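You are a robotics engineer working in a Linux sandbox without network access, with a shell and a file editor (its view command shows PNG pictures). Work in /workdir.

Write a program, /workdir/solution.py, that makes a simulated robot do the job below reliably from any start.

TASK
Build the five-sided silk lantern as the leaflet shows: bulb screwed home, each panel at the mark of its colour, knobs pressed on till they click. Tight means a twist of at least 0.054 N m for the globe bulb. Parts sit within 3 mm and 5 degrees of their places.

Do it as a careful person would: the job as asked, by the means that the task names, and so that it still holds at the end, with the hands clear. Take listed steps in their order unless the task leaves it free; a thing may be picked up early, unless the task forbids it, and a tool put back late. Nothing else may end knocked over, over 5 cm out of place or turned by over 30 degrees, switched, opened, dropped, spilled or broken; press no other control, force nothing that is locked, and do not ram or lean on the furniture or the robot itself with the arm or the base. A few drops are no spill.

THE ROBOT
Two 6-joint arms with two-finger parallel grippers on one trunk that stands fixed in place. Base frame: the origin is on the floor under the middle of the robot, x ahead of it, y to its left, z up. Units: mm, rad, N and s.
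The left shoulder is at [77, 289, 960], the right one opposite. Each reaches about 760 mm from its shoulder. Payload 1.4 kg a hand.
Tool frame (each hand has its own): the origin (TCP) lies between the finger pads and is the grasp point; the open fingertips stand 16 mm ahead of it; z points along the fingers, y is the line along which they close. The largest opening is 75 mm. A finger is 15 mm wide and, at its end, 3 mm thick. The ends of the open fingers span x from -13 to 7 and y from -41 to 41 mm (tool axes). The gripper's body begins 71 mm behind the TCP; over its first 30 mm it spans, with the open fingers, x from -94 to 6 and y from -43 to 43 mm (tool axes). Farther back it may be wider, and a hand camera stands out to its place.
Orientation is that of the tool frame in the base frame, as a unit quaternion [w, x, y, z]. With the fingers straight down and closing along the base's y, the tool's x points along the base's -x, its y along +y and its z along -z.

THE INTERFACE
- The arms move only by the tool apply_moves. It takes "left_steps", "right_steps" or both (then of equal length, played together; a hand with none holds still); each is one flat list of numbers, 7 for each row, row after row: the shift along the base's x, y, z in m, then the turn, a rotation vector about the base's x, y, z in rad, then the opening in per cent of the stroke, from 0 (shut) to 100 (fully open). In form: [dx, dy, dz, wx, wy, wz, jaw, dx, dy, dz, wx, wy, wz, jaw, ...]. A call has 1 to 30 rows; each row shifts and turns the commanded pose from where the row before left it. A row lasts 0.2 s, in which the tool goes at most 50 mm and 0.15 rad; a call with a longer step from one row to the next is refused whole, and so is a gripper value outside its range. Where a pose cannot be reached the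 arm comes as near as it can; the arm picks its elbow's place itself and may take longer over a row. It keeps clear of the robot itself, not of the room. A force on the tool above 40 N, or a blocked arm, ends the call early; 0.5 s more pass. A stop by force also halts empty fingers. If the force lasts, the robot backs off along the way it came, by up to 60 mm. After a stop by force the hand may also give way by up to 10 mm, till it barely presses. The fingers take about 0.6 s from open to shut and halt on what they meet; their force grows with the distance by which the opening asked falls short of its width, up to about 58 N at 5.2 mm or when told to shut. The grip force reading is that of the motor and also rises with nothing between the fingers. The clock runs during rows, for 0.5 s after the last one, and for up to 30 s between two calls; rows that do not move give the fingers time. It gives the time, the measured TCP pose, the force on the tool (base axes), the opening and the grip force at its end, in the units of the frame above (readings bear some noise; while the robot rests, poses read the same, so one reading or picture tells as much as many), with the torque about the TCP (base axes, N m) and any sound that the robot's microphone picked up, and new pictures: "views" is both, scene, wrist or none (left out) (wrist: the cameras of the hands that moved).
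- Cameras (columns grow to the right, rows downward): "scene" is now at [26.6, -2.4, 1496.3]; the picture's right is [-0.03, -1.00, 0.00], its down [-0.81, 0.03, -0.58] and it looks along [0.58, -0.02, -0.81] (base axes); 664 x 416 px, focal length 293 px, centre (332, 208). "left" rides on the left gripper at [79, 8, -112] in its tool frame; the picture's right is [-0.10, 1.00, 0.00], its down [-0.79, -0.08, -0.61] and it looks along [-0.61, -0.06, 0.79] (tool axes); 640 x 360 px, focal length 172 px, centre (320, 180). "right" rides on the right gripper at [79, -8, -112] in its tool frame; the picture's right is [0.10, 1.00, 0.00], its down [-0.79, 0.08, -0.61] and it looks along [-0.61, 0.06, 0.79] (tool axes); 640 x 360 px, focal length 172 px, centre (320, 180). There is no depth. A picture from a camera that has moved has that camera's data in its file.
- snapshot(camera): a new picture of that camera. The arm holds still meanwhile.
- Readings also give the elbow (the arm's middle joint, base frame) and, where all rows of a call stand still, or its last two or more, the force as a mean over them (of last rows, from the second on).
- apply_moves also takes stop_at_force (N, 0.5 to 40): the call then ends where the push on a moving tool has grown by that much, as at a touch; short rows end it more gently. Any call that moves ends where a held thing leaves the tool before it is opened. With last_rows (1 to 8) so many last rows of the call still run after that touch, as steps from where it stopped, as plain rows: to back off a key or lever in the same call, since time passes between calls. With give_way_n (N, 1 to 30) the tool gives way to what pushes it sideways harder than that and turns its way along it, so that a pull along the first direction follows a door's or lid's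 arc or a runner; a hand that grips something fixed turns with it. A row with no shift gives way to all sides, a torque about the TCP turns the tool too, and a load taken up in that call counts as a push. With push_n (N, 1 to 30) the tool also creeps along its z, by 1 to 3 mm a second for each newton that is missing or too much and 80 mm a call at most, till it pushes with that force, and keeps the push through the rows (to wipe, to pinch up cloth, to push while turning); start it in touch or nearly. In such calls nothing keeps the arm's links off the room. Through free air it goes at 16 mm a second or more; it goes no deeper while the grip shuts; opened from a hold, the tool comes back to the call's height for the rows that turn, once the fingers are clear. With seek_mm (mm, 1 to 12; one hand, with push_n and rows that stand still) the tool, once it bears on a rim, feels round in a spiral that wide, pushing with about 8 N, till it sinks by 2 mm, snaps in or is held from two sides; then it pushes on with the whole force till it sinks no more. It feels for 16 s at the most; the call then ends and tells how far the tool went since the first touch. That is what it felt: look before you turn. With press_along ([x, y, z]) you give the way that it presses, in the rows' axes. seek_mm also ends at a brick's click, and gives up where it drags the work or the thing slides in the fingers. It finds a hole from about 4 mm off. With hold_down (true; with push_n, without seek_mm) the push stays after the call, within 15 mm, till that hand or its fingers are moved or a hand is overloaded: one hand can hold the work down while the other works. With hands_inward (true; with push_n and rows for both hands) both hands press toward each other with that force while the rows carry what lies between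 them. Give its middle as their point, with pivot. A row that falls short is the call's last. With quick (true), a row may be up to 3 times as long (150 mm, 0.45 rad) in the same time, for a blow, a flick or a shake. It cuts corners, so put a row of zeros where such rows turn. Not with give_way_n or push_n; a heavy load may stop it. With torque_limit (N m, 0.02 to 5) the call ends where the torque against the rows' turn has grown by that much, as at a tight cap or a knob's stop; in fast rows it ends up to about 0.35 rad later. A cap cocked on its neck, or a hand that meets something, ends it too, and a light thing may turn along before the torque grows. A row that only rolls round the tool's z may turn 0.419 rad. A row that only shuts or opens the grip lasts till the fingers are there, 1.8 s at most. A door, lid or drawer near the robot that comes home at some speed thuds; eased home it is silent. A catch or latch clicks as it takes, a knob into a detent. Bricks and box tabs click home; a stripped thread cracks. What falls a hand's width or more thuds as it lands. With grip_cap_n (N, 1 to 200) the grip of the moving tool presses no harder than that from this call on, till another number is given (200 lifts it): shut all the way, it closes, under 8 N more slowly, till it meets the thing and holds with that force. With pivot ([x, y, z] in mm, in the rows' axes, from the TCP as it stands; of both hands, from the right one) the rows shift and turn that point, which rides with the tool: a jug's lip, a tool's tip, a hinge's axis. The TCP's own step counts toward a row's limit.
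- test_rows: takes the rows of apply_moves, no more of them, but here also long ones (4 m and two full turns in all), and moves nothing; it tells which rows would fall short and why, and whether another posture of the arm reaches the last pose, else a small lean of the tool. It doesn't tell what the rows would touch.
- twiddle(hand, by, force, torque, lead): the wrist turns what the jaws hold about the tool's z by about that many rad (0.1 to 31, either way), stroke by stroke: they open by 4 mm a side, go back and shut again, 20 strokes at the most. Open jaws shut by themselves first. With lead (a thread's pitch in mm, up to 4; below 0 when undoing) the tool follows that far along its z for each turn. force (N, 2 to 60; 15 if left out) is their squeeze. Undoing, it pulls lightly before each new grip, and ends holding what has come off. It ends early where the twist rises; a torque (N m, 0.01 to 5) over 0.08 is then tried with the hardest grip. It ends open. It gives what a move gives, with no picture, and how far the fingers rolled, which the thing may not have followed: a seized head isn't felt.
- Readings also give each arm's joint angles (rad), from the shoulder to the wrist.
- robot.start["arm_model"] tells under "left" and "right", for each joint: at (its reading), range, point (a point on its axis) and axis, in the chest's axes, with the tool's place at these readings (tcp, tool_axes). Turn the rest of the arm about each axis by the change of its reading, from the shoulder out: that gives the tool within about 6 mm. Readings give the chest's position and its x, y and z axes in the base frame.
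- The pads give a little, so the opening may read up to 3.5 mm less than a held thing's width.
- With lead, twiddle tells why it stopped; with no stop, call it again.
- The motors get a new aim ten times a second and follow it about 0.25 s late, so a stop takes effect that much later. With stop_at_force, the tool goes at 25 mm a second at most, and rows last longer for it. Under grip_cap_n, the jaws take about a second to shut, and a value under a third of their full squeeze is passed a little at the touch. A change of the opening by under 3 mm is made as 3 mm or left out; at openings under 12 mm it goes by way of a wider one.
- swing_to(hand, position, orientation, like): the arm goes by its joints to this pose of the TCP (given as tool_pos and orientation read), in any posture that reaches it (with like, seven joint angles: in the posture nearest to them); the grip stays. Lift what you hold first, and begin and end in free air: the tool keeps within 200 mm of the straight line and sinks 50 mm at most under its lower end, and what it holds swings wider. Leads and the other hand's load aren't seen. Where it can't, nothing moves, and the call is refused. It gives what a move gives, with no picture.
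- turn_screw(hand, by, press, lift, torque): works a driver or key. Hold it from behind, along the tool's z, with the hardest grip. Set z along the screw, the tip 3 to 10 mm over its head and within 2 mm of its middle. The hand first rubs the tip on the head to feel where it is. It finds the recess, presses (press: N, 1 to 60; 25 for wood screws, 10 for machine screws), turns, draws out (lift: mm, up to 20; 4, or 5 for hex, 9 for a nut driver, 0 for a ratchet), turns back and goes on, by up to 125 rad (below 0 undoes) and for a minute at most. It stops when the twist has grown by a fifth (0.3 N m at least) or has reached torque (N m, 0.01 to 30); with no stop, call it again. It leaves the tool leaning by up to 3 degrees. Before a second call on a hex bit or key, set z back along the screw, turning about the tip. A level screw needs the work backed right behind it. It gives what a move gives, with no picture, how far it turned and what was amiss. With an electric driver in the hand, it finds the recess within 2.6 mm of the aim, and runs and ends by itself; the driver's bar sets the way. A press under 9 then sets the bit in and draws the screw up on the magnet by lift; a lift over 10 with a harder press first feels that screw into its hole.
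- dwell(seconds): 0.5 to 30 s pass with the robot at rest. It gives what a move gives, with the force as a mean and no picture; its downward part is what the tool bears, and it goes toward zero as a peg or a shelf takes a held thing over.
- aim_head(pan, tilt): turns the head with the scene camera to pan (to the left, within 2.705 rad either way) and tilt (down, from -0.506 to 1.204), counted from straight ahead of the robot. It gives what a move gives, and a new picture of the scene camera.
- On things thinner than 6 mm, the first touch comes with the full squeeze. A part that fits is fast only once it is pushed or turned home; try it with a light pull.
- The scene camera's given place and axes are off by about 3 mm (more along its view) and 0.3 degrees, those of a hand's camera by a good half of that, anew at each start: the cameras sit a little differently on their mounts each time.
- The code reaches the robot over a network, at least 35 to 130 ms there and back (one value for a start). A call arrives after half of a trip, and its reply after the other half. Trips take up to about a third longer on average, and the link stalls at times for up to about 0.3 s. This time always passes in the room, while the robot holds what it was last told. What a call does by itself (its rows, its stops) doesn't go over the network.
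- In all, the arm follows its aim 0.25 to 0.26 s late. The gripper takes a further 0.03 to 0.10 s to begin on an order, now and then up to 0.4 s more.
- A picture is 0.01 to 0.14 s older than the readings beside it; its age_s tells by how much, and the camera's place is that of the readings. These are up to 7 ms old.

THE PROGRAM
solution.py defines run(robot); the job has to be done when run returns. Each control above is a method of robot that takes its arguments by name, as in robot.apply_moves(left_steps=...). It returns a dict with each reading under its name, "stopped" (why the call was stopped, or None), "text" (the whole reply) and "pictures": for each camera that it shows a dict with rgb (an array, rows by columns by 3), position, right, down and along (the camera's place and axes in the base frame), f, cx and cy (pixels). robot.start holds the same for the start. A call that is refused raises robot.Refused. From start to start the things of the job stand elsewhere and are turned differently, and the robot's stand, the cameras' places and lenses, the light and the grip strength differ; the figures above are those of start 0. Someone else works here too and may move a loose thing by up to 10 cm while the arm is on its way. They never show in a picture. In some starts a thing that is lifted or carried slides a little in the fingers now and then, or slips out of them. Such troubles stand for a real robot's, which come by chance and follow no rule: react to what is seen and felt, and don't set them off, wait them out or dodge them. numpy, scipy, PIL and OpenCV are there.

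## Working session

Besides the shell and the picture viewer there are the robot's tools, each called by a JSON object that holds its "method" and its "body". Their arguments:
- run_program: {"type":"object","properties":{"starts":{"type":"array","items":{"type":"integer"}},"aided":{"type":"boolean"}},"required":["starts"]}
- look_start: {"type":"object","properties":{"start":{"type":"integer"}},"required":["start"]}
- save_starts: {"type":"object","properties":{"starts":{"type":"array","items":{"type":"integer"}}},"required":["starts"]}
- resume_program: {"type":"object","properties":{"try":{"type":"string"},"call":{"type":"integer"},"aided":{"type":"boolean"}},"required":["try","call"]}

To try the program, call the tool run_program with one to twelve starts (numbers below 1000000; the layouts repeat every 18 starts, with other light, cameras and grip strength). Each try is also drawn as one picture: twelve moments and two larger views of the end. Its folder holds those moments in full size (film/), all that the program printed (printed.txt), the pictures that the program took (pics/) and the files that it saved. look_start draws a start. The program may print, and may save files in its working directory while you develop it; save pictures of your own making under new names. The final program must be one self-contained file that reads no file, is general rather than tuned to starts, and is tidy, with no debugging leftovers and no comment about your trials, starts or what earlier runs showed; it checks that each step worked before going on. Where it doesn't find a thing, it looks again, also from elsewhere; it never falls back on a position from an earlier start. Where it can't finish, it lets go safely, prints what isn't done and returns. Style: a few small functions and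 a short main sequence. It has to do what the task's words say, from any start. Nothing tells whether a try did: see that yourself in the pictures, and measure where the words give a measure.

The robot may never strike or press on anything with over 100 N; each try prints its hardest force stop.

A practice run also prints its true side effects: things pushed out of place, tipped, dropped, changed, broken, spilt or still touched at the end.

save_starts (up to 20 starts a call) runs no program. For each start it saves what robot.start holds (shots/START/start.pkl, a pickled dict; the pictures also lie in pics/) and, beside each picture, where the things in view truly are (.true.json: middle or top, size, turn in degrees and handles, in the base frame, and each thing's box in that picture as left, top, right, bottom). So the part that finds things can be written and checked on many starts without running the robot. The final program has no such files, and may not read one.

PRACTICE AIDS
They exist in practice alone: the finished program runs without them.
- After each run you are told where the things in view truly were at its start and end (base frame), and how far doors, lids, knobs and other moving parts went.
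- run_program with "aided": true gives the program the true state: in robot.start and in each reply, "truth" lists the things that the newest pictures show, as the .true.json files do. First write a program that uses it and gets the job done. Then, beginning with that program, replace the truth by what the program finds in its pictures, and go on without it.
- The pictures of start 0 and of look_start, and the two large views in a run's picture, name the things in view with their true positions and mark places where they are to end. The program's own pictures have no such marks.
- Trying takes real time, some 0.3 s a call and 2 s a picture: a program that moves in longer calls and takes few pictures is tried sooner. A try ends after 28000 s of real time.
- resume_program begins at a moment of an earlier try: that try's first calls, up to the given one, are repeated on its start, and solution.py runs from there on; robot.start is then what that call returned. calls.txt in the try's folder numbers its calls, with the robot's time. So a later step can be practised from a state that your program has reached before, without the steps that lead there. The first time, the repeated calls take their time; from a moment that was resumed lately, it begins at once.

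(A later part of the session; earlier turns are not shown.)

```bash
cd /workdir; cat src/p3*.py; cat src/p4*.py
```

```text
# ---------------------------------------------------------------- the parts (origins on their undersides)

TABLE, DECK, SOCKET_TOP, HOLE_RADIUS = 740.0, 34.2, 60.0, 72.2
POST_HEIGHT, PIN_LENGTH, TENON_LENGTH = 111.7, 18.2, 14.0
PANEL_HEIGHT, RING_HEIGHT, GLOBE_HEIGHT, KNOB_HEIGHT = 110.0, 10.0, 44.5, 10.4
BULB_CAUGHT, BULB_HOME = 51.5, 46.0
KEY = np.array([[-5.4, -6.3, 0], [1.0, -6.3, 0], [8.35, 0, 0], [1.0, 6.3, 0], [-5.4, 6.3, 0]])


def corner(k):
    return turn(2, k * FIFTH) @ shift(HOLE_RADIUS, 0, DECK)


def side(k):
    """Frame in the middle between posts k and k + 1, with x along the side."""
    return turn(2, (k + 0.5) * FIFTH) @ shift(HOLE_RADIUS * math.cos(FIFTH / 2), 0, DECK) @ turn(2, math.pi / 2)


def base_shape():
    shape = Shape().face(polygon(5, 95.06, DECK), "wood")
    for k in range(5):
        shape.face([*polygon(5, 95.06, 16.3)[[k - 1, k]], DECK * UP + polygon(5, 95.06)[k]], "pine", sides=[0])
        shape.face(place(side(k), rectangle((-16, 16), (-16.6, -7.2))), "wood", cut_out=True, sides=(1, 2, 3))
        shape.face(place(corner(k), KEY), "wood", cut_out=True)
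    shape.body(np.r_[polygon(5, 95.06), polygon(5, 95.06, DECK)]).body(np.r_[polygon(5, 106), polygon(5, 106, 16)])
    return shape.turned((DECK, 18.5), (SOCKET_TOP + 1, 16))


def post_shape():
    shape, tip = Shape().cone((0, 11.3), (POST_HEIGHT, 11.3), "walnut", 4).rim(0, 11.3, "walnut", 56), POST_HEIGHT + PIN_LENGTH - 2.9
    shape.cone((POST_HEIGHT, 2.9), (tip, 2.9), "brass", 2).rim(POST_HEIGHT, 2.9, "brass", 16).ball(tip, 2.9, "brass")
    for groove, lip in itertools.product((-126, 126), (-1, 1)):
        strip = [[11.3, 0, 0], [11.3, lip, 0], [11.3, lip, POST_HEIGHT], [11.3, 0, POST_HEIGHT]]
        shape.face(place(turn(2, rad(groove + 12.8 * lip)), strip[::lip]), "walnut", 8, sides=[3])
    return shape.turned((-TENON_LENGTH, 6), (0, 6))


def ring_shape():
    shape = Shape()
    for hole in polygon(5, HOLE_RADIUS, RING_HEIGHT):
        shape.face(polygon(8, 3.9) + hole, "wood", cut_out=True)
    shape.plain = True
    for k in range(5):
        shape.prism(np.r_[polygon(5, 93.0)[[k - 1, k]], polygon(5, 50.2)[[k, k - 1]]], RING_HEIGHT, "pine")
    return shape


def bulb_shape(material):
    shape = Shape(plain=True).ball(GLOBE_HEIGHT, 20.5, material).cone((12.9, 9.8), (35, 17.8), material, 2.5)
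    return shape.rim(12.9, 9.8, material).turned((1.3, 6.65), (12.9, 6.65))


def panel_rack_shape():
    shape = Shape().prism(rectangle((-46, 46), (-95.7, 95.7)), 23, "pine")
    for y, end in itertools.product(range(-72, 73, 36), spins(2)):
        shape.face(place(end, rectangle((36, 46), (y - 3, y + 3), 23)), "pine", cut_out=True, sides=(0, 2))
        shape.face(place(end, [[46, y - 3, 6], [46, y + 3, 6], [46, y + 3, 23], [46, y - 3, 23]]), "pine", cut_out=True, sides=(0, 1, 3))
    return shape


def gripper_shape(opening):
    """The fingers and the body of a hand, in the tool frame."""
    shape = Shape().body(box_corners((-96, 10), (-50, 50), (-200, -68)))
    for sign in (-1, 1):
        sections = [box_corners((back, 7), sign * (opening / 2 + np.array(faces)), [z])
                    for z, back, faces in ((17, -9, (1, 3)), (-10, -26, (2, 9)), (-70, -94, (6, 26)))]
        shape.body(np.vstack(sections[:2])).body(np.vstack(sections[1:]))
    return shape


def finger_edges():
    """The outline of the open fingers as the hand's camera sees them."""
    edge = np.array([[-37.5, 37.5, -30.6], [-8.55, 37.5, 11.4], [6, 41.35, 12.4], [6, 43.95, -6.6], [6, 55.9, -36.6]])
    return Shape().face(edge[::-1], "black", 2, sides=(0, 1, 3)).face(edge * [1, -1, 1], "black", 2, sides=(0, 2, 3))


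def furniture_shape():
    """What stands round the work place, from the front left corner of the table's green top."""
    shape = Shape().body(box_corners((135, 700), (17, 600), (0, 122))).body(box_corners((290, 700), (60, 600), (0, 270)))
    return shape.body(box_corners((360, 700), (-495, -1500), (0, 270))).body(box_corners((0, 360), (-960, -1500), (0, 110)))


BASE, POST, RING, BULB = base_shape(), post_shape(), ring_shape(), bulb_shape("glass")
BARE_BULB = bulb_shape("any").cone((1.3, 6.65), (12, 6.65), "any", 2).rim(1.3, 6.65, "any")
HOLDER = Shape(plain=True).prism(polygon(20, 25), 15, "gold", 9)
KNOB = Shape(plain=True).ball(KNOB_HEIGHT, 9.9, "polish").cone((0, 6.5), (7, 9.25), "polish", 1.5).rim(0, 6.5, "polish")
PANELS = {colour: Shape(plain=True).prism(rectangle((-37, 37), (-2, 2)), PANEL_HEIGHT, colour, 4)
          for colour in (*COLOURS, "silk")}
LEAFLET = Shape().face([[0, 0, 0], [0, -425, 0], [155, -425, 260], [155, 0, 260]], "white", 6)
LEAFLET_STAND = Shape().body([[x, y, z] for y in (5, -430) for x, z in ((-5, 0), (145, 265), (300, 0), (300, 265))])
TABLE_TOP = Shape().face(rectangle((0, 330), (-700, 0)), "wood", 6, cut_out=True, sides=(2, 3))
TABLE_TOP.face(rectangle((327, 400), (-640, -502)), "white", 2, sides=(2, 3))
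POST_RACK = Shape().prism(rectangle((-27.5, 27.5), (-115, 115)), 30, "pine")
PANEL_RACK = panel_rack_shape()
LANTERN = Shape().body(np.r_[polygon(5, 106), polygon(5, 93, DECK + POST_HEIGHT + RING_HEIGHT + 2 * KNOB_HEIGHT)])
POST_BORES = [shift(0, 45 * k, 18) @ turn(2, math.pi) for k in range(2, -3, -1)]
PANEL_SLOTS = [shift(0, 36 * k, 6) for k in range(2, -3, -1)]
LYING_BULB = shift(z=5.5) @ turn(1, rad(70.5))

# How a sort of part is handled: tool poses in its frame; turns that leave it the same; the opening before the grip,
# the width in it and the squeeze; how far it is lifted; the height over its seat at which it starts to go in; the tip
# that goes in first; and how far off in the fingers the hand's own camera and the other hand's may find it, where they
# can tell (mm and degrees in the tool's axes).
Kind = namedtuple("Kind", "grasps turns opening width squeeze lift entry tip slip side_slip", defaults=(None, None))
BASES = Kind(hand_poses((0, 0, 55), range(0, 360, 12), range(0, 31, 10)), spins(1), 56, 31.5, 200, 0, 0, 0)
BULBS = Kind(np.array([grasp @ turn(2, rad(roll)) @ shift(z=-6) for roll in (0, -18, 18)
                       for grasp in hand_poses((0, 0, GLOBE_HEIGHT), [0], range(-70, 71, 10))]),
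             spins(24), 54, 38.3, 25, 50, 8.5, 0.0, (2.5, 1.5, 1.0, 2, 4, 2), (2, 1, 2, 1, 12, 1))
POSTS = Kind(hand_poses((0, 0, 100), range(0, 360, 6), range(0, 41, 10)),
             spins(1), 36, 21.6, 200, 50, TENON_LENGTH, -TENON_LENGTH, (2.5, 0.6, 0.2, 0.3, 4, 1), (4, 0.5, 4, 0.3, 4, 1))
SILKS = Kind(np.concatenate([hand_poses((x, 0, 92), [0], range(-10, 51, 10)) for x in (0, -10, 10)]),
             spins(2), 20, 3.0, 200, 100, POST_HEIGHT, 0.0, None, (5, 0.4, 5, 0.2, 4, 0.3))
RINGS = Kind(np.array([side(0) @ shift(z=-DECK + 2 + 6 * abs(pose[2, 0])) @ pose @ shift(z=-16)
                       for pose in hand_poses((0, 0, 0), (0, 180), range(-20, 31, 10))]),
             spins(5), 54, 33.6, 200, 40, PIN_LENGTH, 0.0, (2.5, 1.5, 2.5, 2, 6, 1.5))
KNOBS = Kind(hand_poses((0, 0, KNOB_HEIGHT), [0], range(-30, 41, 10)) @ shift(z=-10.5),
             spins(24), 34, 17.5, 200, 40, PIN_LENGTH - RING_HEIGHT, 0.0, (1.5, 0.6, 0.2, 0.2, 0.2, 0.1))


# ---------------------------------------------------------------- the arms

STIFFNESS = np.array([80, 80, 70, 12, 12, 10]) * 1e3
SLACK = np.array([[-7, -23, -19, -10, -9, -10], [7, 23, 12, 10, 9, 10]]) * 1e-3
BACKLASH = 2.2e-3
OFFSET_DOUBT = np.r_[np.radians([1.5, 2.0, 2.0, 3.0, 2.5, 2.5]), 5.0, 5.0, 4.0]
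STROKE = 75.0


class Setback(Exception):
    """A step did not work out; if that is because a thing was not found at its place, this names it."""

    def __init__(self, text, astray=None):
        super().__init__(text)
        self.astray = astray


class Arm:
    """An arm, steered by joint angles; what its camera sees corrects the offsets of its joint readings."""

    def __init__(self, robot, name):
        self.robot, self.name, self.side = robot, name, 1 if name == "left" else -1
        self.offsets, self.drift = np.zeros(9), OFFSET_DOUBT ** 2
        self.other = self.q = self.held = self.hold = self.planned_hold = self.hold_doubt = self.way_out = None
        self.read(robot.start)
        self.aim, self.push, self.jaw, self.adrift, self.clicked = self.q, 0.0, STROKE, True, False
        self.mount = inv(self.pose) @ Picture(robot.start["pictures"][name]).pose

    def call(self, control, **arguments):
        """Use a control and read both arms afresh, as even the one that rests creeps."""
        try:
            reply = getattr(self.robot, control)(**arguments)
        except self.robot.Refused as refusal:
            raise Setback("a call was refused: %s" % refusal)
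        self.read(reply)
        self.other.read(reply)
        self.clicked |= any(sound in str(reply.get("heard")) for sound in ("snap", "click"))

    def read(self, reply):
        value = {key[len(self.name) + 1:]: v for key, v in reply.items() if key.startswith(self.name)}
        q = np.array(value["joint angles"])[JOINTS]
        q += np.linalg.pinv(jacobian(self.side, q)[:3]) @ (value["tool_pos"] - forward(self.side, q)[:3, 3])
        if self.q is not None:
            q[0] = np.clip(self.q[0], q[0] - BACKLASH, q[0] + BACKLASH)
            moved = np.minimum(np.abs(q - self.q), 0.5)
            self.drift += np.r_[0.01 * moved + 0.0007 * (moved.max() > 0.002), np.full(3, 2.0 * moved.max())] ** 2
        self.q, self.opening, self.reply, self.picture = q, value["opening"], reply, None
        self.force, self.twist = np.array(value.get("mean force", value["wrist_force"])), value["wrist_torque"][2]
        self.correct(0.0)

    def correct(self, change):
        self.offsets = self.offsets + change
        if self.held:
            self.held.pose = self.pose @ self.hold

    @property
    def pose(self):
        return shift(*self.offsets[6:]) @ forward(self.side, self.q + self.offsets[:6])

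    @property
    def grips(self):
        """Whether the opening is that of the part that should be in the fingers."""
        return abs(self.opening - self.held.kind.width) < min(3.0, self.held.kind.width / 2)

    def posture(self, pose):
        return inverse(self.side, shift(*-self.offsets[6:]) @ pose) - self.offsets[:6]

    def play(self, aims, jaw=None, rest=1, **options):
        """Send postures as rows, split where they are too far apart, and then some rows of rest."""
        self.jaw = min(self.jaw if jaw is None else jaw, STROKE)
        aims = [self.aim, *np.clip(aims, LIMITS[0], LIMITS[1])]
        aims += aims[-1:] * rest
        rows = [[*twist * [1e-3, 1e-3, 1e-3, 1, 1, 1], self.jaw / STROKE * 100]
                for a, b in zip(aims, aims[1:]) for twist in self.steps(a, b)]
        self.aim = aims[-1]
        for first in range(0, len(rows), 30):
            steps = {self.name + "_steps": np.ravel(rows[first:first + 30]).tolist()}
            self.call("apply_moves", **steps, **options)
            if self.reply["stopped"] or "out of reach" in self.reply["text"]:
                for arm in (self, self.other):
                    arm.aim, arm.push, arm.adrift = arm.q, 0.0, True
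                raise Setback("the %s arm was stopped: %s" % (self.name, self.reply["stopped"] or "out of reach"))

    def steps(self, a, b):
        for count in itertools.count(1):
            poses = forward(self.side, np.linspace(a, b, count + 1))
            twists = np.array([twist_to(*pair) for pair in zip(poses, poses[1:])])
            if np.all(np.linalg.norm(twists.reshape(-1, 2, 3), axis=2) < [48, 0.14]):
                return twists

    def anchor(self):
        """If the commanded pose is not known, as after a stop, command the arm afresh to where it is."""
        if self.adrift:
            self.aim, self.push, pose = self.q, 0.0, forward(self.side, self.q)
            x, y, z, w = Rotation.from_matrix(pose[:3, :3]).as_quat()
            with contextlib.suppress(Setback):
                self.call("swing_to", hand=self.name, position=pose[:3, 3].tolist(), orientation=[w, x, y, z],
                          like=np.insert(self.q, 2, 0.0).tolist())
                self.adrift = False

    def follow(self, postures, push=0.0, **options):
        """Pass through the postures, leading each joint by its friction, and bearing down with a push (N)."""
        give = -jacobian(self.side, self.q)[2] / STIFFNESS
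        aims, lead, last = [], np.clip(self.aim - self.q - self.push * give, *(1.3 * SLACK)), self.q
        for q, force in zip(postures, np.linspace(self.push, push, 4)[1:].tolist() + [push] * len(postures)):
            step = q - last
            least = SLACK * np.interp(np.abs(step), (0.003, 0.015), (0.55, 0.9))
            lead = np.where(step > 3e-4, np.maximum(lead, least[1]), np.where(step < -3e-4, np.minimum(lead, least[0]), lead))
            aims.append(q + lead + force * give)
            last = q
        aims[-1], self.push = last + lead + push * give, push
        self.play(aims, **options)

    def glide(self, goal, step=15.0, **options):
        """Move the tool along a straight line."""
        start = self.pose
        twist = twist_to(start, goal)
        count = int(max(np.linalg.norm(twist[:3]), 250 * np.linalg.norm(twist[3:])) / step) + 1
        self.follow([self.posture(nudged(start, twist * (k + 1) / count)) for k in range(count)], **options)

    def aside(self, twists, point):
        """Postures that shift a point sideways and turn it about the vertical, with the light joints alone."""
        joints = [0, 3, 4, 5]
        weights = np.array([1, 1, 0.1, 15, 15, 60])
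        postures = np.tile(self.q, (len(twists), 1))
        postures[:, joints] += np.linalg.lstsq((self.sway(point)[:, joints].T * weights).T, (twists * weights).T, None)[0].T
        return postures

    def settle(self, goal, within=0.7, tip=np.zeros(3), tries=4, by_dip=False):
        """Repeat small sideways corrections until a point that rides with the tool is over its goal, or would dip onto it."""
        for _ in range(tries):
            miss, arc = twist_to(self.pose @ shift(*tip), goal @ shift(*tip)), self.sway(place(self.pose, tip))[:, 1]
            miss -= miss[2] * (arc / arc[2] if by_dip else np.eye(6)[2])
            if np.linalg.norm(miss[:2]) < within and abs(miss[5]) < 0.015 * within:
                return
            self.follow(self.aside(miss[None], place(self.pose, tip)))

    def dip(self, depth):
        """Lower or raise the tool by the shoulder alone; friction keeps the other joints just where they are."""
        goal, aim, self.push = self.pose[2, 3] - depth, self.q + 0.3 * (self.aim - self.q), 0.0
        aim[1] = self.q[1] + (0.02 if depth > 0 else -0.014)
        for _ in range(3):
            aim[1] += (goal - self.pose[2, 3]) / jacobian(self.side, self.q)[2, 1]
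            self.play(np.linspace(self.aim, aim, 4)[1:])
            if (self.pose[2, 3] - goal) * np.sign(depth) < 1.5 or self.force[2] * np.sign(depth) > 3.5:
                return

    def stir(self, goal, tip, radius, yaw, push):
        """Bear down lightly and move the tip round its goal in widening loops, so that it finds its hole."""
        phase = np.linspace(0, 1, 28)
        size = np.abs(np.sin(math.pi * phase ** 1.5)) ** 0.7
        loops = np.c_[radius * np.sin(22 * phase), radius * np.sin(17 * phase + 1), np.zeros((28, 3)), yaw * np.sin(13 * phase)]
        miss = twist_to(self.pose @ shift(*tip), goal @ shift(*tip)) * [1, 1, 0, 0, 0, 1]
        self.follow(self.aside(miss + size[:, None] * loops, place(self.pose, tip)), push)

    def bear(self, push):
        self.follow([self.q] * 4, push, rest=2)

    def grip(self, opening, **options):
        self.play([self.aim], jaw=opening, rest=4, **options)

    def withdraw(self):
        """Leave a tight place by the way that was noted on going in."""
        way_out, self.way_out = self.way_out, None
        if way_out is not None:
            self.glide(way_out, 12)

    def look(self):
        self.picture = self.picture or Picture(self.robot.snapshot(camera=self.name)["pictures"][self.name])
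        self.picture.pose = self.pose @ self.mount
        return self.picture

    def calibrate(self):
        """Learn just how the camera sits on the hand, from where it sees the open fingers."""
        picture = self.look()
        fit = locate(picture, (), finger_edges(), self.pose, spread((1.5, 1.5, 1.5, 0.12, 0.12, 0.12), picture.pose, self.pose), 0.7)
        if fit.share > 0.35:
            self.mount = inv(fit.pose) @ picture.pose

    def sway(self, point):
        """How a change of the offsets moves a frame at this point that rides with the tool."""
        rates = np.c_[jacobian(self.side, self.q + self.offsets[:6]), np.eye(6, 3)]
        return np.r_[rates[:3] + np.cross(rates[3:].T, point - self.pose[:3, 3]).T, rates[3:]]
```

```bash
cd /workdir; cat src/p1*.py; cat src/p2*.py
```

```text
import contextlib
import itertools
import math
from collections import namedtuple

import cv2
import numpy as np
from scipy.linalg import block_diag
from scipy.optimize import linear_sum_assignment
from scipy.sparse.csgraph import dijkstra
from scipy.spatial import ConvexHull
from scipy.spatial.transform import Rotation

# ---------------------------------------------------------------- geometry (mm, rad, 4x4 poses)

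rad = math.radians
FIFTH = 2 * math.pi / 5
UP = np.array([0.0, 0.0, 1.0])


def shift(x=0.0, y=0.0, z=0.0):
    pose = np.eye(4)
    pose[:3, 3] = x, y, z
    return pose


def turn(axis, angle):
    """Turn about x, y or z (0, 1, 2); an array of angles gives an array of poses."""
    i, j = (axis + 1) % 3, (axis + 2) % 3
    pose = np.tile(np.eye(4), np.shape(angle) + (1, 1))
    pose[..., i, i] = pose[..., j, j] = np.cos(angle)
    pose[..., j, i] = np.sin(angle)
    pose[..., i, j] = -np.sin(angle)
    return pose


def inv(pose):
    return np.linalg.inv(pose)


def place(pose, points):
    return np.asarray(points) @ np.swapaxes(pose[..., :3, :3], -1, -2) + (
        pose[..., None, :3, 3] if np.ndim(points) > 1 else pose[..., :3, 3])


def nudged(pose, twist):
    """The pose shifted by twist[:3] and turned about its own origin by twist[3:], in outer axes."""
    out = pose.copy()
    out[:3, :3] = Rotation.from_rotvec(twist[3:]).as_matrix() @ pose[:3, :3]
    out[:3, 3] += twist[:3]
    return out


def twist_to(a, b):
    return np.r_[b[:3, 3] - a[:3, 3], Rotation.from_matrix(b[:3, :3] @ a[:3, :3].T).as_rotvec()]


def near(a, b, distance, degrees):
    return np.all(np.linalg.norm(twist_to(a, b).reshape(2, 3), axis=1) < [distance, rad(degrees)])


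def raised(pose, height):
    return shift(z=height) @ pose


def unit(v):
    return v / np.maximum(np.linalg.norm(v, axis=-1, keepdims=True), 1e-9)


def heading(v):
    return math.atan2(v[1], v[0])


def wrapped(angle, period=2 * math.pi):
    return (angle + period / 2) % period - period / 2


def upright(point, yaw=0.0):
    return shift(*point) @ turn(2, yaw)


def set_down(pose):
    """The pose made level, on the table."""
    return upright((*pose[:2, 3], TABLE), heading(pose[:3, 0]))


def spins(count):
    return turn(2, 2 * math.pi * np.arange(count) / count)


def along(direction):
    """A turn that takes z to the direction by the shortest way."""
    azimuth = heading(direction)
    return turn(2, azimuth) @ turn(1, math.atan2(math.hypot(*direction[:2]), direction[2])) @ turn(2, -azimuth)


def polygon(count, radius, z=0.0):
    angles = 2 * math.pi * np.arange(count) / count
    return np.c_[radius * np.cos(angles), radius * np.sin(angles), np.full(count, z)]


def rectangle(xs, ys, z=0.0):
    return np.array([[xs[0], ys[0], z], [xs[1], ys[0], z], [xs[1], ys[1], z], [xs[0], ys[1], z]], float)


def box_corners(xs, ys, zs):
    return np.array(list(itertools.product(xs, ys, zs)), float)


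# ---------------------------------------------------------------- arm kinematics

JOINTS = [0, 1, 3, 4, 5, 6]
LIMITS = np.array([[-2.58, -1.53, 0.45, -1.535, 0.04, -2.059], [3.01, 2.05, 3.05, 1.535, 3.1, 2.059]])
UPPER_ARM, FOREARM, WRIST_DROP = 264.0, (245.0, 60.0), 74.0
TOOL = turn(1, math.pi) @ shift(44.0, 0.0, 166.3)


def hand_pose(point, yaw, lean=0.0):
    """Tool pose with the fingers down and the camera behind; lean tips the fingers towards yaw."""
    return upright(point, yaw) @ turn(1, math.pi - lean)


def hand_poses(point, yaws, leans):
    """The tool poses for all pairs of these yaws and leans, in degrees."""
    return hand_pose(point, *np.radians(list(itertools.product(yaws, leans))).T)


def shoulder(side):
    return np.array([60.0, 300.0 * side, 960.0])


def links(side, q):
    """Frames of the six joints and of the tool; side is +1 for left, and q may be an array of postures."""
    q = np.moveaxis(np.asarray(q), -1, 0)
    steps = [shift(*shoulder(side)) @ turn(2, -side * q[0]),
             shift(x=20) @ turn(1, q[1]),
             shift(z=UPPER_ARM) @ turn(1, q[2] - math.pi / 2),
             shift(FOREARM[0], 0, FOREARM[1]) @ turn(1, q[3] - math.pi / 2),
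             shift(z=-WRIST_DROP) @ turn(0, side * (q[4] - math.pi / 2)),
             turn(2, side * q[5]), TOOL]
    return list(itertools.accumulate(steps, np.matmul))


def forward(side, q):
    return links(side, q)[-1]


def jacobian(side, q):
    *frames, tool = links(side, q)
    axes = [f[:3, k] * s for f, k, s in zip(frames, (2, 1, 1, 1, 0, 2), (-side, 1, 1, 1, side, side))]
    return np.array([np.r_[np.cross(a, tool[:3, 3] - f[:3, 3]), a] for a, f in zip(axes, frames)]).T


def inverse(side, pose):
    """Joint angles for a tool pose (or an array of them); the arm is stretched where it is too far."""
    wrist = pose @ inv(TOOL)
    x, y, z = np.moveaxis(wrist[..., :3, 3] - shoulder(side), -1, 0)
    azimuth = np.arctan2(y, x)
    m = turn(2, -azimuth) @ wrist
    pitch = np.arctan2(m[..., 0, 2], m[..., 2, 2])
    out, up = np.hypot(x, y) - 20 + WRIST_DROP * np.sin(pitch), z + WRIST_DROP * np.cos(pitch)
    fore = math.hypot(*FOREARM)
    bend = np.arccos(np.clip((out ** 2 + up ** 2 - UPPER_ARM ** 2 - fore ** 2) / (2 * UPPER_ARM * fore), -1, 1))
    q2 = np.arctan2(out, up) - np.arctan2(fore * np.sin(bend), UPPER_ARM + fore * np.cos(bend))
    q3 = bend + heading(FOREARM)
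    return np.stack([-side * azimuth, q2, q3, pitch + math.pi - q2 - q3,
                     math.pi / 2 - side * np.arcsin(np.clip(m[..., 1, 2], -1, 1)),
                     side * np.arctan2(m[..., 1, 0], m[..., 1, 1])], -1)


def leeway(q):
    """How far the posture is from the nearest joint limit."""
    return np.minimum(q - LIMITS[0], LIMITS[1] - q).min(-1)


# ---------------------------------------------------------------- pictures

# Hue and its spread (degrees), then the ranges of saturation and brightness, all from log(RGB).
MATERIALS = {
    "wood": (61, 11, 0.27, 1.1, 3.7, 9.0),
    "walnut": (50, 13, 0.3, 1.4, 2.4, 4.3),
    "brass": (74, 10, 0.75, 9.0, 2.8, 9.0),
    "gold": (71, 12, 0.23, 9.0, 2.6, 9.0),
    "white": (0, 999, -1.0, 0.26, 4.85, 9.0),
    "ivory": (65, 18, -1.0, 0.36, 3.9, 9.0),
    "any": (0, 999, -1.0, 9.0, 0.0, 9.0),
    "black": (0, 999, -1.0, 1.2, 0.0, 4.45),
    "red": (30, 11, 0.6, 9.0, 2.6, 9.0),
    "yellow": (82, 8, 0.6, 9.0, 3.3, 9.0),
    "green": (135, 22, 0.3, 9.0, 2.6, 9.0),
    "blue": (255, 18, 0.35, 9.0, 2.4, 9.0),
    "purple": (303, 18, 0.35, 9.0, 2.4, 9.0),
}
COLOURS = ("red", "yellow", "green", "blue", "purple")
BLENDS = {"silk": dict.fromkeys(COLOURS, 1.0), "glass": {"white": 1.0, "ivory": 0.45},
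          "pine": {"wood": 1.0, "walnut": 0.6}, "polish": {"brass": 1.0, "gold": 0.6}}
LAYER = {name: k for k, name in enumerate([*MATERIALS, *BLENDS])}


def within(value, low, high, soft):
    return np.clip(np.minimum(value - low, high - value) / soft + 0.5, 0, 1)


def tones(rgb):
    r, g, b = np.moveaxis(np.log(rgb + 8), -1, 0)
    warm, sunny = r - g, (r + g - 2 * b) / math.sqrt(3)
    return np.degrees(np.arctan2(sunny, warm)), np.hypot(warm, sunny), (r + g + b) / 3


class Picture:
    """A camera picture with its pose and, for each material, a map of how much a pixel looks like it."""

    def __init__(self, data):
        self.rgb = np.asarray(data["rgb"], np.float32)
        self.focal, self.centre = data["f"], np.array([data["cx"], data["cy"]]) - 0.5
        self.pose = shift(*data["position"])
        self.pose[:3, :3] = Rotation.from_matrix(np.c_[data["right"], data["down"], data["along"]]).as_matrix()
        hue, saturation, brightness = tones(cv2.GaussianBlur(self.rgb, (0, 0), 0.5))
        maps = [np.exp(-0.5 * (wrapped(hue - h, 360) / spread) ** 2) * within(saturation, s0, s1, 0.16)
                * within(brightness, b0, b1, 0.8) for h, spread, s0, s1, b0, b1 in MATERIALS.values()]
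        maps += [np.max([share * maps[LAYER[name]] for name, share in blend.items()], 0) for blend in BLENDS.values()]
        self.maps = np.array(maps, np.float32)
        self.maps[:, [0, -1]] = self.maps[:, :, [0, -1]] = 0

    @property
    def eye(self):
        return self.pose[:3, 3]

    def pixels(self, points):
        local = (points - self.eye) @ self.pose[:3, :3]
        return local[..., :2] / np.maximum(local[..., 2:], 1.0) * self.focal + self.centre

    def on_level(self, pixel, z):
        ray = self.pose[:3, :3] @ np.r_[(pixel - self.centre) / self.focal, 1.0]
        return self.eye + ray * (z - self.eye[2]) / ray[2]

    def contains(self, pixels):
        return np.all((pixels > 3) & (pixels < np.array(self.rgb.shape[1::-1]) - 4), -1)

    def likeness(self, layer, pixels):
        height, width = self.maps.shape[1:]
        u, v = np.moveaxis(pixels + 0.5, -1, 0)
        return self.maps[layer, v.clip(0, height - 1).astype(int), u.clip(0, width - 1).astype(int)]

    def outward(self, points, tangents):
        """Pixels of edge points, and the edges' normals there, pointing away from the material."""
        pixels = self.pixels(points)
        along = unit(self.pixels(points + 0.1 * tangents) - pixels)
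        return pixels, np.stack([-along[..., 1], along[..., 0]], -1)

    def find_edges(self, pixels, normals, layers, reach):
        """Offsets along the normals to the nearest steps out of each material, and their quality."""
        steps = np.arange(-reach - 2, reach + 2.01, 0.5)
        line = pixels[:, None] + steps[:, None] * normals[:, None]
        beside = (normals[:, ::-1] * [0.7, -0.7])[:, None]
        profile = sum(cv2.remap(self.rgb, (line + k * beside).astype(np.float32), None, cv2.INTER_CUBIC,
                                borderMode=cv2.BORDER_REPLICATE) for k in (-1, 0, 1)) / 3
        like = self.likeness(layers[:, None], line)
        slope = np.linalg.norm(profile[:, 2:] - profile[:, :-2], axis=2)
        before, peak, after = slope[:, 1:-3], slope[:, 2:-2], slope[:, 3:-1]
        quality = ((peak >= before) & (peak >= after) & (peak > 5)) * peak / (peak + 15) \
            * like[:, :-6] * (1.25 - like[:, 6:]) * np.exp(-0.5 * (steps[3:-3] / reach) ** 2)
        rows, best = np.arange(len(pixels)), quality.argmax(1)
        a, b, c = before[rows, best], peak[rows, best], after[rows, best]
        return steps[3:-3][best] + 0.25 * (a - c) / np.minimum(a - 2 * b + c, -1e-6), quality[rows, best]


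# ---------------------------------------------------------------- shapes, and fitting them to pictures

def hidden(points, eye, solids):
    """Which points have a convex solid between them and the eye."""
    mask = np.zeros(len(points), bool)
    for planes in solids:
        start = points @ planes[:, :3].T + planes[:, 3]
        rate = (eye - points) @ planes[:, :3].T
        cross = -start / np.where(np.abs(rate) < 1e-9, 1e-9, rate)
        enter = np.where(rate <= -1e-9, cross, 0).max(1)
        mask |= np.maximum(enter, 0) < np.where(rate > -1e-9, cross, 1).min(1)
    return mask


class Shape:
    """The edges that a thing shows, each with its material on the left, and the convex bodies that it is made of.

    A plain thing is of one material throughout, so that only its silhouette shows."""

    def __init__(self, plain=False):
        self.plain, self.edges, self.cones, self.balls, self.bodies, self.corners = plain, [], [], [], [], []

    def face(self, corners, material, step=3.0, cut_out=False, sides=None):
        """A flat face, counter-clockwise from outside; cut_out makes it a patch within that material."""
        corners = np.asarray(corners, float)
        normal = unit(np.cross(corners - corners.mean(0), np.roll(corners, -1, 0) - corners.mean(0)).sum(0))
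        for k in range(len(corners)) if sides is None else sides:
            a, b = corners[k], corners[(k + 1) % len(corners)]
            for part in np.linspace(0, 1, max(1, round(np.linalg.norm(b - a) / step)) + 2)[1:-1]:
                self.edges.append([*(a + part * (b - a)), *unit(a - b if cut_out else b - a), LAYER[material],
                                   self.plain, *normal])
        return self

    def prism(self, outline, height, material, step=3.0):
        low, high = np.asarray(outline, float), np.asarray(outline) + height * UP
        for k in range(len(low)):
            self.face([low[k - 1], low[k], high[k], high[k - 1]], material, step)
        return self.face(high, material, step).face(low[::-1], material, step).body(np.r_[low, high])

    def rim(self, z, radius, material, count=24):
        """The lower end of a cylinder's wall."""
        for x, y, _ in polygon(count, 1.0):
            self.edges.append([radius * x, radius * y, z, -y, x, 0, LAYER[material], self.plain, x, y, 0])
        return self

    def cone(self, low, high, material, step=3.0):
        """A wall turned about z, between two (height, radius) pairs."""
        slope = (high[1] - low[1]) / (high[0] - low[0])
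        for z, r in np.linspace(low, high, round((high[0] - low[0]) / step) + 3)[1:-1]:
            self.cones.append([z, r, slope, LAYER[material]])
        return self.turned(low, high)

    def ball(self, z, radius, material):
        self.balls.append((z * UP, radius, LAYER[material]))
        return self.turned(*[(z + radius * math.sin(a), radius * math.cos(a)) for a in np.linspace(-1.3, 1.3, 5)])

    def turned(self, *profile):
        return self.body(np.vstack([polygon(10, r, z) for z, r in profile]))

    def body(self, corners):
        self.bodies.append(np.unique(ConvexHull(corners).equations.round(5), axis=0))
        self.corners.extend(corners)
        return self

    def solids(self, pose, grow=0.0):
        """The bodies, each as its bounding planes."""
        back = inv(pose)
        return [planes @ back - [0, 0, 0, grow] for planes in self.bodies]

    def distance(self, pose, points):
        """How far the points are from the bodies at the least."""
        local = place(inv(pose), points)
        found = np.maximum(local - np.max(self.corners, 0), np.min(self.corners, 0) - local).max(-1)
        near = found < 70
        found[near] = np.maximum(found[near], np.min(
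            [(local[near] @ planes[:, :3].T + planes[:, 3]).max(-1) for planes in self.bodies], 0))
        return found

    def filling(self):
        """Points about a finger's width apart that fill the bodies."""
        ticks = [np.linspace(a, b, int((b - a) / 14) + 2) for a, b in zip(np.min(self.corners, 0), np.max(self.corners, 0))]
        points = box_corners(*ticks)
        return np.r_[points[self.distance(np.eye(4), points) < 4], self.corners[::3]]

    def outline(self, pose, eye, others=()):
        """Points, tangents and materials of the edges that can be seen from the eye."""
        local = place(inv(pose), eye)
        edges, parts = np.reshape(self.edges, (-1, 11)), [np.zeros((0, 7))]
        edges = edges[(unit(local - edges[:, :3]) * edges[:, 8:]).sum(1) > 0.1 * (1 - edges[:, 7]), :8]
        z, r, slope, layer = np.reshape(self.cones, (-1, 4)).T
        cosine = (r + slope * (local[2] - z)) / math.hypot(*local[:2])
        for angle in heading(local) + np.arccos(cosine.clip(-1, 1)) * [[-1], [1]]:
            normals = np.c_[np.cos(angle), np.sin(angle), -slope]
            points = np.c_[r[:, None] * normals[:, :2], z]
            parts.append(np.c_[points, unit(np.cross(local - points, normals)), layer][np.abs(cosine) < 1])
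        for centre, radius, layer in self.balls:
            sine = min(radius / np.linalg.norm(local - centre), 1.0)
            normals = polygon(round(9 * radius ** 0.5), math.sqrt(1 - sine ** 2), sine) @ along(local - centre)[:3, :3].T
            points = centre + radius * normals
            parts.append(np.c_[points, unit(np.cross(local - points, normals)), np.full(len(points), layer)])
        found = np.r_[edges, np.insert(np.vstack(parts), 7, self.plain, 1)]
        points, tangents = place(pose, found[:, :3]), found[:, 3:6] @ pose[:3, :3].T
        behind = points + 200 * found[:, 7:] * unit(points - eye)
        seen = ~hidden(behind, eye, self.solids(pose, -0.2)) & ~hidden(points, eye, others)
        return points[seen], tangents[seen], found[seen, 6].astype(int)


class Group:
    """Shapes that are fast to each other, each given with its pose in the group's frame."""

    def __init__(self, *members):
        self.members = list(members)

    def solids(self, pose, grow=0.0):
        return [solid for shape, at in self.members for solid in shape.solids(pose @ at, grow)]

    def distance(self, pose, points):
        return np.min([shape.distance(pose @ at, points) for shape, at in self.members], 0)

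    def outline(self, pose, eye, others=()):
        solids = [shape.solids(pose @ at, -0.3) for shape, at in self.members]
        parts = [shape.outline(pose @ at, eye, sum(solids[:k] + solids[k + 1:], list(others)))
                 for k, (shape, at) in enumerate(self.members)]
        return tuple(map(np.concatenate, zip(*parts)))


def scores(picture, outline, origin, twists, gaps):
    """How well an outline parts its materials from the rest, when nudged by each twist; gaps are in pixels."""
    points, tangents, layers = (values[::len(outline[0]) // 100 + 1] for values in outline)
    points = points + twists[:, None, :3] + np.cross(twists[:, None, 3:], points - origin)
    pixels, normals = picture.outward(points, tangents)
    normals *= np.resize(gaps, len(layers))[:, None]
    parted = picture.likeness(layers, pixels - normals) - picture.likeness(layers, pixels + normals)
    return parted.sum(1) / max(len(layers), 8)


def narrow(picture, others, shape, expected, covariance, random):
    """Draw poses from the covariance, and then ever closer round those that suit the picture best."""
    root, mean, scatter = np.linalg.cholesky(covariance), np.zeros(6), 1.3 * np.eye(6)
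    outline = shape.outline(expected, picture.eye, others)
    size = picture.focal / np.linalg.norm(picture.eye - expected[:3, 3])
    for widest in np.clip(size * np.array([9, 7, 5, 3, 2]), 2.5, 16):
        draws = mean + random.normal(size=(800, 6)) @ scatter.T
        merit = scores(picture, outline, expected[:3, 3], draws @ root.T, np.geomspace(2, widest, 3))
        best = draws[np.argsort(0.003 * (draws ** 2).sum(1) - merit)[:20]]
        mean, scatter = best[:8].mean(0), np.linalg.cholesky(np.cov(best.T) + 0.1 * scatter @ scatter.T)
    return nudged(expected, root @ best[0])


def locate(picture, others, shape, expected, covariance, enough=0.85, tries=6):
    """The best of some fits that start from the expected pose and from different searches."""
    random, task = np.random.default_rng(0), (picture, others, shape, expected, covariance)
    fits = [Fit(*task, reaches=(8, 6, 4, 3, 2, 1.5))]
    while len(fits) <= tries and not any(fit.share > enough for fit in fits):
        fits.append(Fit(*task, narrow(*task, random)))
    return max(fits, key=lambda fit: fit.count * fit.share)


def scan(picture, shape, cells, step, others=(), allowed=None):
    """The poses that suit the picture best, one for each cell: a pose that is shifted over a square of 100 mm."""
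    ticks = np.arange(-50, 50, step)
    twists = np.c_[box_corners(ticks, ticks, [0]), np.zeros((len(ticks) ** 2, 3))]
    found = []
    for cell in cells:
        free = twists[allowed(cell, twists[:, :3])] if allowed else twists
        if len(free):
            merit = scores(picture, shape.outline(cell, picture.eye, others), cell[:3, 3], free, (1.5, 0.4 * step))
            found.append((merit.max(), nudged(cell, free[merit.argmax()])))
    return [pose for _, pose in sorted(found, key=lambda pair: -pair[0])]


def spread(sigmas, about=np.eye(4), thing=None):
    """Covariance of a thing's twist from standard deviations (mm and degrees) along and about a frame's axes."""
    root = np.kron(np.eye(2), about[:3, :3]) * np.r_[sigmas[:3], np.radians(sigmas[3:])]
    if thing is not None:
        root[:3] += np.cross(root[3:].T, thing[:3, 3] - about[:3, 3]).T
    return root @ root.T


class Fit:
    """A shape's pose fitted to the edges in a picture, held near an expected pose; other solids may hide it in part.

    Glare and blur make all edges seem to lie a little in or out, which is a seventh unknown (in pixels)."""
    EDGE_NOISE, EDGE_BIAS = 0.5, 0.3

    def __init__(self, picture, others, shape, expected, covariance, start=None, reaches=(5, 4, 3, 2, 1.5)):
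        self.pose = expected if start is None else start
        prior = np.linalg.inv(block_diag(covariance, self.EDGE_BIAS ** 2))
        for reach in reaches:
            rows, gaps, quality = self.measure(picture, others, shape, reach)
            step, off = np.zeros(7), np.r_[twist_to(self.pose, expected), 0]
            for _ in range(5):
                misfit = gaps - rows @ step
                weights = (quality > 0.08) / (1 + (misfit / (0.3 * reach)) ** 2) ** 2 / self.EDGE_NOISE ** 2
                information = rows.T * weights @ rows + prior
                step = np.linalg.solve(information, rows.T @ (weights * gaps) + prior @ off)
            self.pose = nudged(self.pose, step[:6])
        self.covariance = np.linalg.inv(information)[:6, :6]
        self.information = np.linalg.inv(self.covariance) - prior[:6, :6]
        self.count = int(((quality > 0.08) & (np.abs(misfit) < 0.6)).sum())
        self.share = self.count / max(len(gaps), 14)
        self.good = self.share > (0.33 if self.count > 80 else 0.5)

    def measure(self, picture, others, shape, reach):
        points, tangents, layers = shape.outline(self.pose, picture.eye, others)
        pixels, normals = picture.outward(points, tangents)
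        keep = picture.contains(pixels)
        if not keep.any():
            return np.zeros((0, 7)), np.zeros(0), np.zeros(0)
        points, pixels, normals = points[keep], pixels[keep], normals[keep]
        depth = (points - picture.eye) @ picture.pose[:3, 2]
        pull = np.c_[normals * picture.focal, -((pixels - picture.centre) * normals).sum(1)] / depth[:, None]
        pull = pull @ picture.pose[:3, :3].T
        rows = np.c_[pull, np.cross(points - self.pose[:3, 3], pull), np.ones(len(pull))]
        return (rows, *picture.find_edges(pixels, normals, layers[keep], reach))
```

```bash
cd /workdir/dev; cat x0.py; cat e20.py; cat mk.sh; cat a67.py; cat st.py
```

```text
# ---- experiment helpers
import sys,pickle,io,base64,zlib,time,traceback
np.set_printoptions(precision=1,suppress=True,linewidth=200)
LOG=[]; CUR={}
DEG=np.array([1,1,1,57.3,57.3,57.3])
def fmt(v): return '['+' '.join('%.1f'%x for x in v)+']'
TXT=[]
def say(*a,loud=False):
    TXT.append(' '.join(map(str,(CUR['robot'].n,*a))))
    if loud: print(TXT[-1][:200] if 'Traceback' not in TXT[-1] else TXT[-1])
class Rec:
    """robot wrapper that logs"""
    def __init__(s,robot): s._r=robot; s.start=robot.start; s.Refused=robot.Refused; s.n=0; s.truth=robot.start.get('truth'); LOG.append(dict(robot.start,call='start',n=0)); CUR['robot']=s
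    def __getattr__(s,k):
        f=getattr(s._r,k)
        def g(**kw):
            r=f(**kw); s.n+=1
            if r.get('truth'): s.truth=r['truth']
            e=dict(r,call=k,n=s.n,kw={a:b for a,b in kw.items() if 'steps' not in a})
            e['pictures']={c:dict(p,rgb=cv2.imencode('.png',np.asarray(p['rgb'],np.uint8))[1]) for c,p in r['pictures'].items()}
            LOG.append(e)
            extra=[l for l in r['text'].split('\n') if l and not l.startswith(('time','left_','right_','chest','head','left joints','right joints','stops so far'))]
            if r.get('stopped') or (extra and k not in('snapshot','aim_head')): say('  [%s]'%k,r.get('stopped') or '',*extra,loud=True)
            return r
        return g
def things(T,name): return [t for t in T or [] if name in t['name']]
def truth_base(t): return upright(t['centre'],rad(t['yaw']+90))@shift(-10.13,0,-30)
def save(): pickle.dump(LOG,open('log.pkl','wb')); open('say.txt','w').write('\n'.join(TXT)+'\n')
def guard(f):
    def run(robot):
        try: f(Rec(robot))
        except Setback as e: say('SETBACK',e,[f.name for f in traceback.extract_tb(e.__traceback__) if f.name not in('g','run')],loud=True)
        except Exception: say(traceback.format_exc()[-1000:],loud=True)
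        finally: save()
    return run
_locate=locate; _fi=Fit.__init__
def _fi2(s,*a,**k): _fi(s,*a,**k); CUR.setdefault('fits',[]).append(s); del CUR['fits'][:-8]
Fit.__init__=_fi2
def locate(pic,oth,shape,expected,cov,*a,**k):
    f=_locate(pic,oth,shape,expected,cov,*a,**k); CUR['fit']=(f,[(pic,oth)],shape,expected); CUR['cov']=cov; return f
_pi=Picture.__init__
def _pi2(s,data):
    _pi(s,data); s.entry=next((r for r in reversed(LOG) if r['pictures']),None)
Picture.__init__=_pi2
def _logfit(tag,own=None):
    f,views,shape,E=CUR['fit']; names={id(v):k for k,v in _named().items()}
    for pic,oth in views:
        e=pic.entry
        e.setdefault('fits',[]).append((tag,pic.pixels(shape.outline(f.pose,pic.eye,oth)[0]),pic.pixels(shape.outline(E,pic.eye,oth)[0]))); e['cam']=pic.pose.copy()
        e.setdefault('refit',[]).append(dict(tag=tag,members=[(names.get(id(m)),at) for m,at in getattr(shape,'members',[(shape,np.eye(4))])],E=E,cov=CUR['cov'],others=[o.astype(np.float32) for o in oth],cam=pic.pose.copy(),pose=f.pose,share=f.share,count=f.count,mates=[p.entry['n'] for p,_ in views]))
    d=twist_to(E,f.pose) if own is None else twist_to(inv(own)@E,inv(own)@f.pose)
    say('   ',tag,'%d/%.2f'%(f.count,f.share),fmt(d*DEG),'' if f.good else 'BAD')
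_see,_held=Room.see,Room.see_held
def see(s,arm,thing,*a,**k):
    r=_see(s,arm,thing,*a,**k); _logfit(arm.name[0]+' see '+thing.name); return r
def see_held(s,arm,looker,*a,**k):
    CUR['fits']=[]; r=_held(s,arm,looker,*a,**k)
    if r: CUR['fit']=(min(CUR['fits'],key=lambda f:np.abs(f.pose-arm.pose@arm.hold).sum()),*CUR['fit'][1:])
    _logfit(looker.name[0]+' held '+arm.held.name,arm.pose); return r
Room.see,Room.see_held=see,see_held
def wrap(name,before=None,after=None,owner=None):
    f=getattr(owner,name) if owner else globals()[name]
    def g(*a,**k):
        if before: before(*a,**k)
        r=f(*a,**k)
        if after: after(r,*a,**k)
        return r
    setattr(owner,name,g) if owner else globals().__setitem__(name,g)
lean=lambda P: round(math.degrees(math.acos(np.clip(-P[2,2],-1,1))))
wrap('take',lambda room,part,m: say('TAKE',part.name,m.arm.name,'cost %.1f'%m.cost,'lean',lean(m.start@m.grasp),lean(m.end@m.grasp),fmt(m.start[:3,3])),lambda r,room,part,m: say('  gripped',m.arm.opening,fmt(twist_to(inv(m.grasp),m.arm.hold)*DEG),'F',fmt(m.arm.force)))
def relp(arm,seat,tag):
    t=twist_to(np.eye(4),inv(seat)@arm.pose@arm.hold)*DEG; say('  ',tag,fmt(t),'F',fmt(seat[:3,:3].T@arm.force),'o',arm.opening); return t[2]
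wrap('enter',lambda room,arm,host,at,*a: CUR.__setitem__('seat',lambda: host.pose@at))
def _rel(tag): return lambda r,arm,*a,**k: relp(arm,CUR['seat'](),tag) if arm.held and CUR.get('seat') is not None else None
wrap('glide',None,_rel('glide'),Arm); wrap('stir',None,_rel('STIR'),Arm); wrap('bear',None,_rel('bear'),Arm); wrap('dip',None,_rel('dip'),Arm); wrap('settle',None,_rel('settle'),Arm)
wrap('let_go',lambda *a,**k: CUR.__setitem__('seat',None))
_follow=Arm.follow
def follow(s,postures,push=0.0,**k):
    q0,a0=s.q,s.aim
    try: _follow(s,postures,push,**k)
    finally: LOG[-1]['follow']=dict(arm=s.name,q0=q0,aim0=a0,goal=np.array(postures),aim=s.aim,q=s.q,push=push,force=s.force,held=s.held and s.held.name)
Arm.follow=follow
def _named():
    out={k:v for k,v in globals().items() if isinstance(v,(Shape,Kind))}
    for k,v in list(globals().items()):
        if isinstance(v,dict) and k.isupper() and k!='CUR': out.update({(k,c):s for c,s in v.items() if isinstance(s,Shape)})
    return out
def checkpoint(room,tag):
    names={id(v):k for k,v in _named().items()}; names[id(room.robot)]='robot'
    if LOG[-1]['call']=='snapshot': room.left.read(room.robot.dwell(seconds=0.5))
    class P(pickle.Pickler):
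        def persistent_id(s,o):
            if isinstance(o,type) and o.__name__ in globals() and globals()[o.__name__] is o and o.__module__==Room.__module__: return ('class',o.__name__)
            if isinstance(o,dict) and 'pictures' in o: return 'reply'
            if isinstance(o,Picture): return 'none'
            return names.get(id(o))
    buf=io.BytesIO(); P(buf).dump(room); LOG[-1].setdefault('ck',{})[tag]=(room.robot.n,base64.b85encode(zlib.compress(buf.getvalue()))); say('CHECKPOINT',tag)
def restore(robot):
    named=_named(); named.update(robot=robot,reply=robot.start,none=None)
    class U(pickle.Unpickler):
        def persistent_load(s,k): return globals()[k[1]] if k[0]=='class' else named[k]
    robot.n=STATE[0]; LOG[0]['n']=robot.n
    return U(io.BytesIO(zlib.decompress(base64.b85decode(STATE[1])))).load()
def report(room,key):
    T=room.robot.truth; b=things(T,'base')
    if not b: return
    B=truth_base(b[0])
    say('   truth',*['%s %s y%d t%s;'%(t['name'].split()[0 if 'panel' in t['name'] else -1],fmt(place(inv(B),np.array(t['centre']))),wrapped(t['yaw']-b[0]['yaw']-90,360),t.get('tilt')) for t in things(T,key) if np.linalg.norm(np.array(t['centre'][:2])-B[:2,3])<110])

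_print=print
def print(*a):
    e=sys.exc_info()[1]
    if a[0]=='Trying again, as': say('SETBACK',e,[f.name for f in traceback.extract_tb(e.__traceback__) if f.name not in('g','run','persist')])
    if a[0].startswith('Giving up'): say('SETBACK FINAL',e,[f.name for f in traceback.extract_tb(e.__traceback__) if f.name not in('g','run','persist')])
    _print(*[str(x)[:150] if a[0]=='Trying again, as' else x for x in a])
_travel=Room.travel
def travel(s,arm,pose,jaw=None):
    try: _travel(s,arm,pose,jaw)
    except Setback as e:
        if 'no way' in str(e): g=arm.posture(pose); say('NOWAY',fmt(arm.q*57.3),fmt(g*57.3),'leeway %.2f'%leeway(g),fmt(s.clearance(arm,np.array([arm.q,g]),arm.opening,place(arm.hold,arm.held.shape.filling()) if arm.held else ())))
        raise
Room.travel=travel
wrap('look_on',None,lambda r,room,arm: say('  witness at',fmt(place(inv(arm.held.pose)@arm.other.pose,arm.other.mount[:3,3])),'lean',lean(arm.other.pose)))
wrap('calibrate',None,lambda r,arm: say('  calibrate',arm.name,CUR['fit'][0].count,'%.2f'%CUR['fit'][0].share,fmt(twist_to(np.eye(4),inv(arm.pose)@CUR['fit'][0].pose)*DEG)),Arm)
wrap('feel_table',lambda arm: CUR.__setitem__('z',arm.offsets[8]),lambda r,arm: say('  table felt dz %.1f'%(arm.offsets[8]-CUR['z']),'F',fmt(arm.force)))
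wrap('spot',None,lambda r,room,thing,pic: say('  spot',thing.name,r,fmt(thing.pose[:3,3]),'%.2f'%CUR['clar']))
wrap('best_fit',None,lambda r,*a: CUR.__setitem__('clar',r[1]))
def _after(r,room,f):
    if f.__name__.startswith(('set','screw','slide')): report(room,f.__name__.split('_')[1])
    checkpoint(room,'s%d'%CUR.setdefault('k',0)); CUR['k']+=1
    if f in (get_bearings,read_colours): say(room.marks,[p.name for p in room.panels])
    if f is stand_down: say('ALL DONE' if all(k.seated for k in room.knobs) else 'STOOD DOWN')
wrap('persist',None,_after)
run=guard(run)
#!/bin/bash
# mk.sh eN [run tag]
cd /workdir; cat src/p*.py dev/x0.py dev/$1.py > solution.py
if [ -n "$2" ]; then python - "$2" "$3" >> solution.py <<'PY'
import sys,pickle,glob
n,_,st=sys.argv[1].partition(':')
for r in pickle.load(open(glob.glob(f'/workdir/runs/{int(n):03d}_start{st or "*"}/log.pkl')[0],'rb')):
    if sys.argv[2] in r.get('ck',{}): s=r['ck'][sys.argv[2]]
print('STATE=',repr(s)); print('resume at call',s[0],file=sys.stderr)
PY
fi
python -c "import ast;ast.parse(open('solution.py').read())"
from util import *
# a67.py run:start tag n... : crops round the held fit
run=sys.argv[1]; ims=[]; want=sys.argv[3:]
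for c in cases(run,sys.argv[2]):
    if '%d%s'%(c['n'],c['tag'][0]) in want:
        pic=c['pic']; P=c['shape'].outline(c['pose'],pic.eye,c['others'])[0]; E=c['shape'].outline(c['E'],pic.eye,c['others'])[0]
        m=pic.pixels(place(c['E'],np.mean(c['shape'].members[0][0].corners,0))); box=(m[0]-42,m[1]-42,m[0]+42,m[1]+42)
        for it in ([],[P,E]):
            im=overlay(pic,it,4,box,rad=7).copy(); cv2.putText(im,'%d%s %.2f'%(c['n'],c['tag'][0],c['share']),(5,15),0,.5,(0,255,255)); ims.append(im)
sheet(ims,4)
import sys,glob,re
# st.py run: per-part summary
for d in sorted(glob.glob('/workdir/runs/%03d_start*'%int(sys.argv[1])),key=lambda d:int(d.split('start')[1])):
    out=[]; cur=None
    for l in open(d+'/say.txt'):
        w=l.split()
        if len(w)<2: continue
        if w[1]=='TAKE': cur=[(w[2][:2] if w[3]!='panel' else w[2][0].upper())+('L' if 'left' in w else ''),0,'']; out.append(cur)
        elif cur is None: continue
        elif w[1]=='dip' and prev=='settle': cur[1]+=1
        elif w[1]=='STIR': cur[2]+='s'
        elif w[1]=='witness': cur[2]+='w'
        elif w[1]=='SETBACK': cur[2]+='!(%s@%s)'%(l.split('SETBACK')[1].split('[')[0].strip()[:50],w[0])
        elif w[1] in('ALL',): cur[2]+=' DONE'
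        prev=w[1]
    print(d.split('start')[1]+':',' '.join('%s%s%s'%(a,b or '',c) for a,b,c in out),'| calls',l.split()[0])
```

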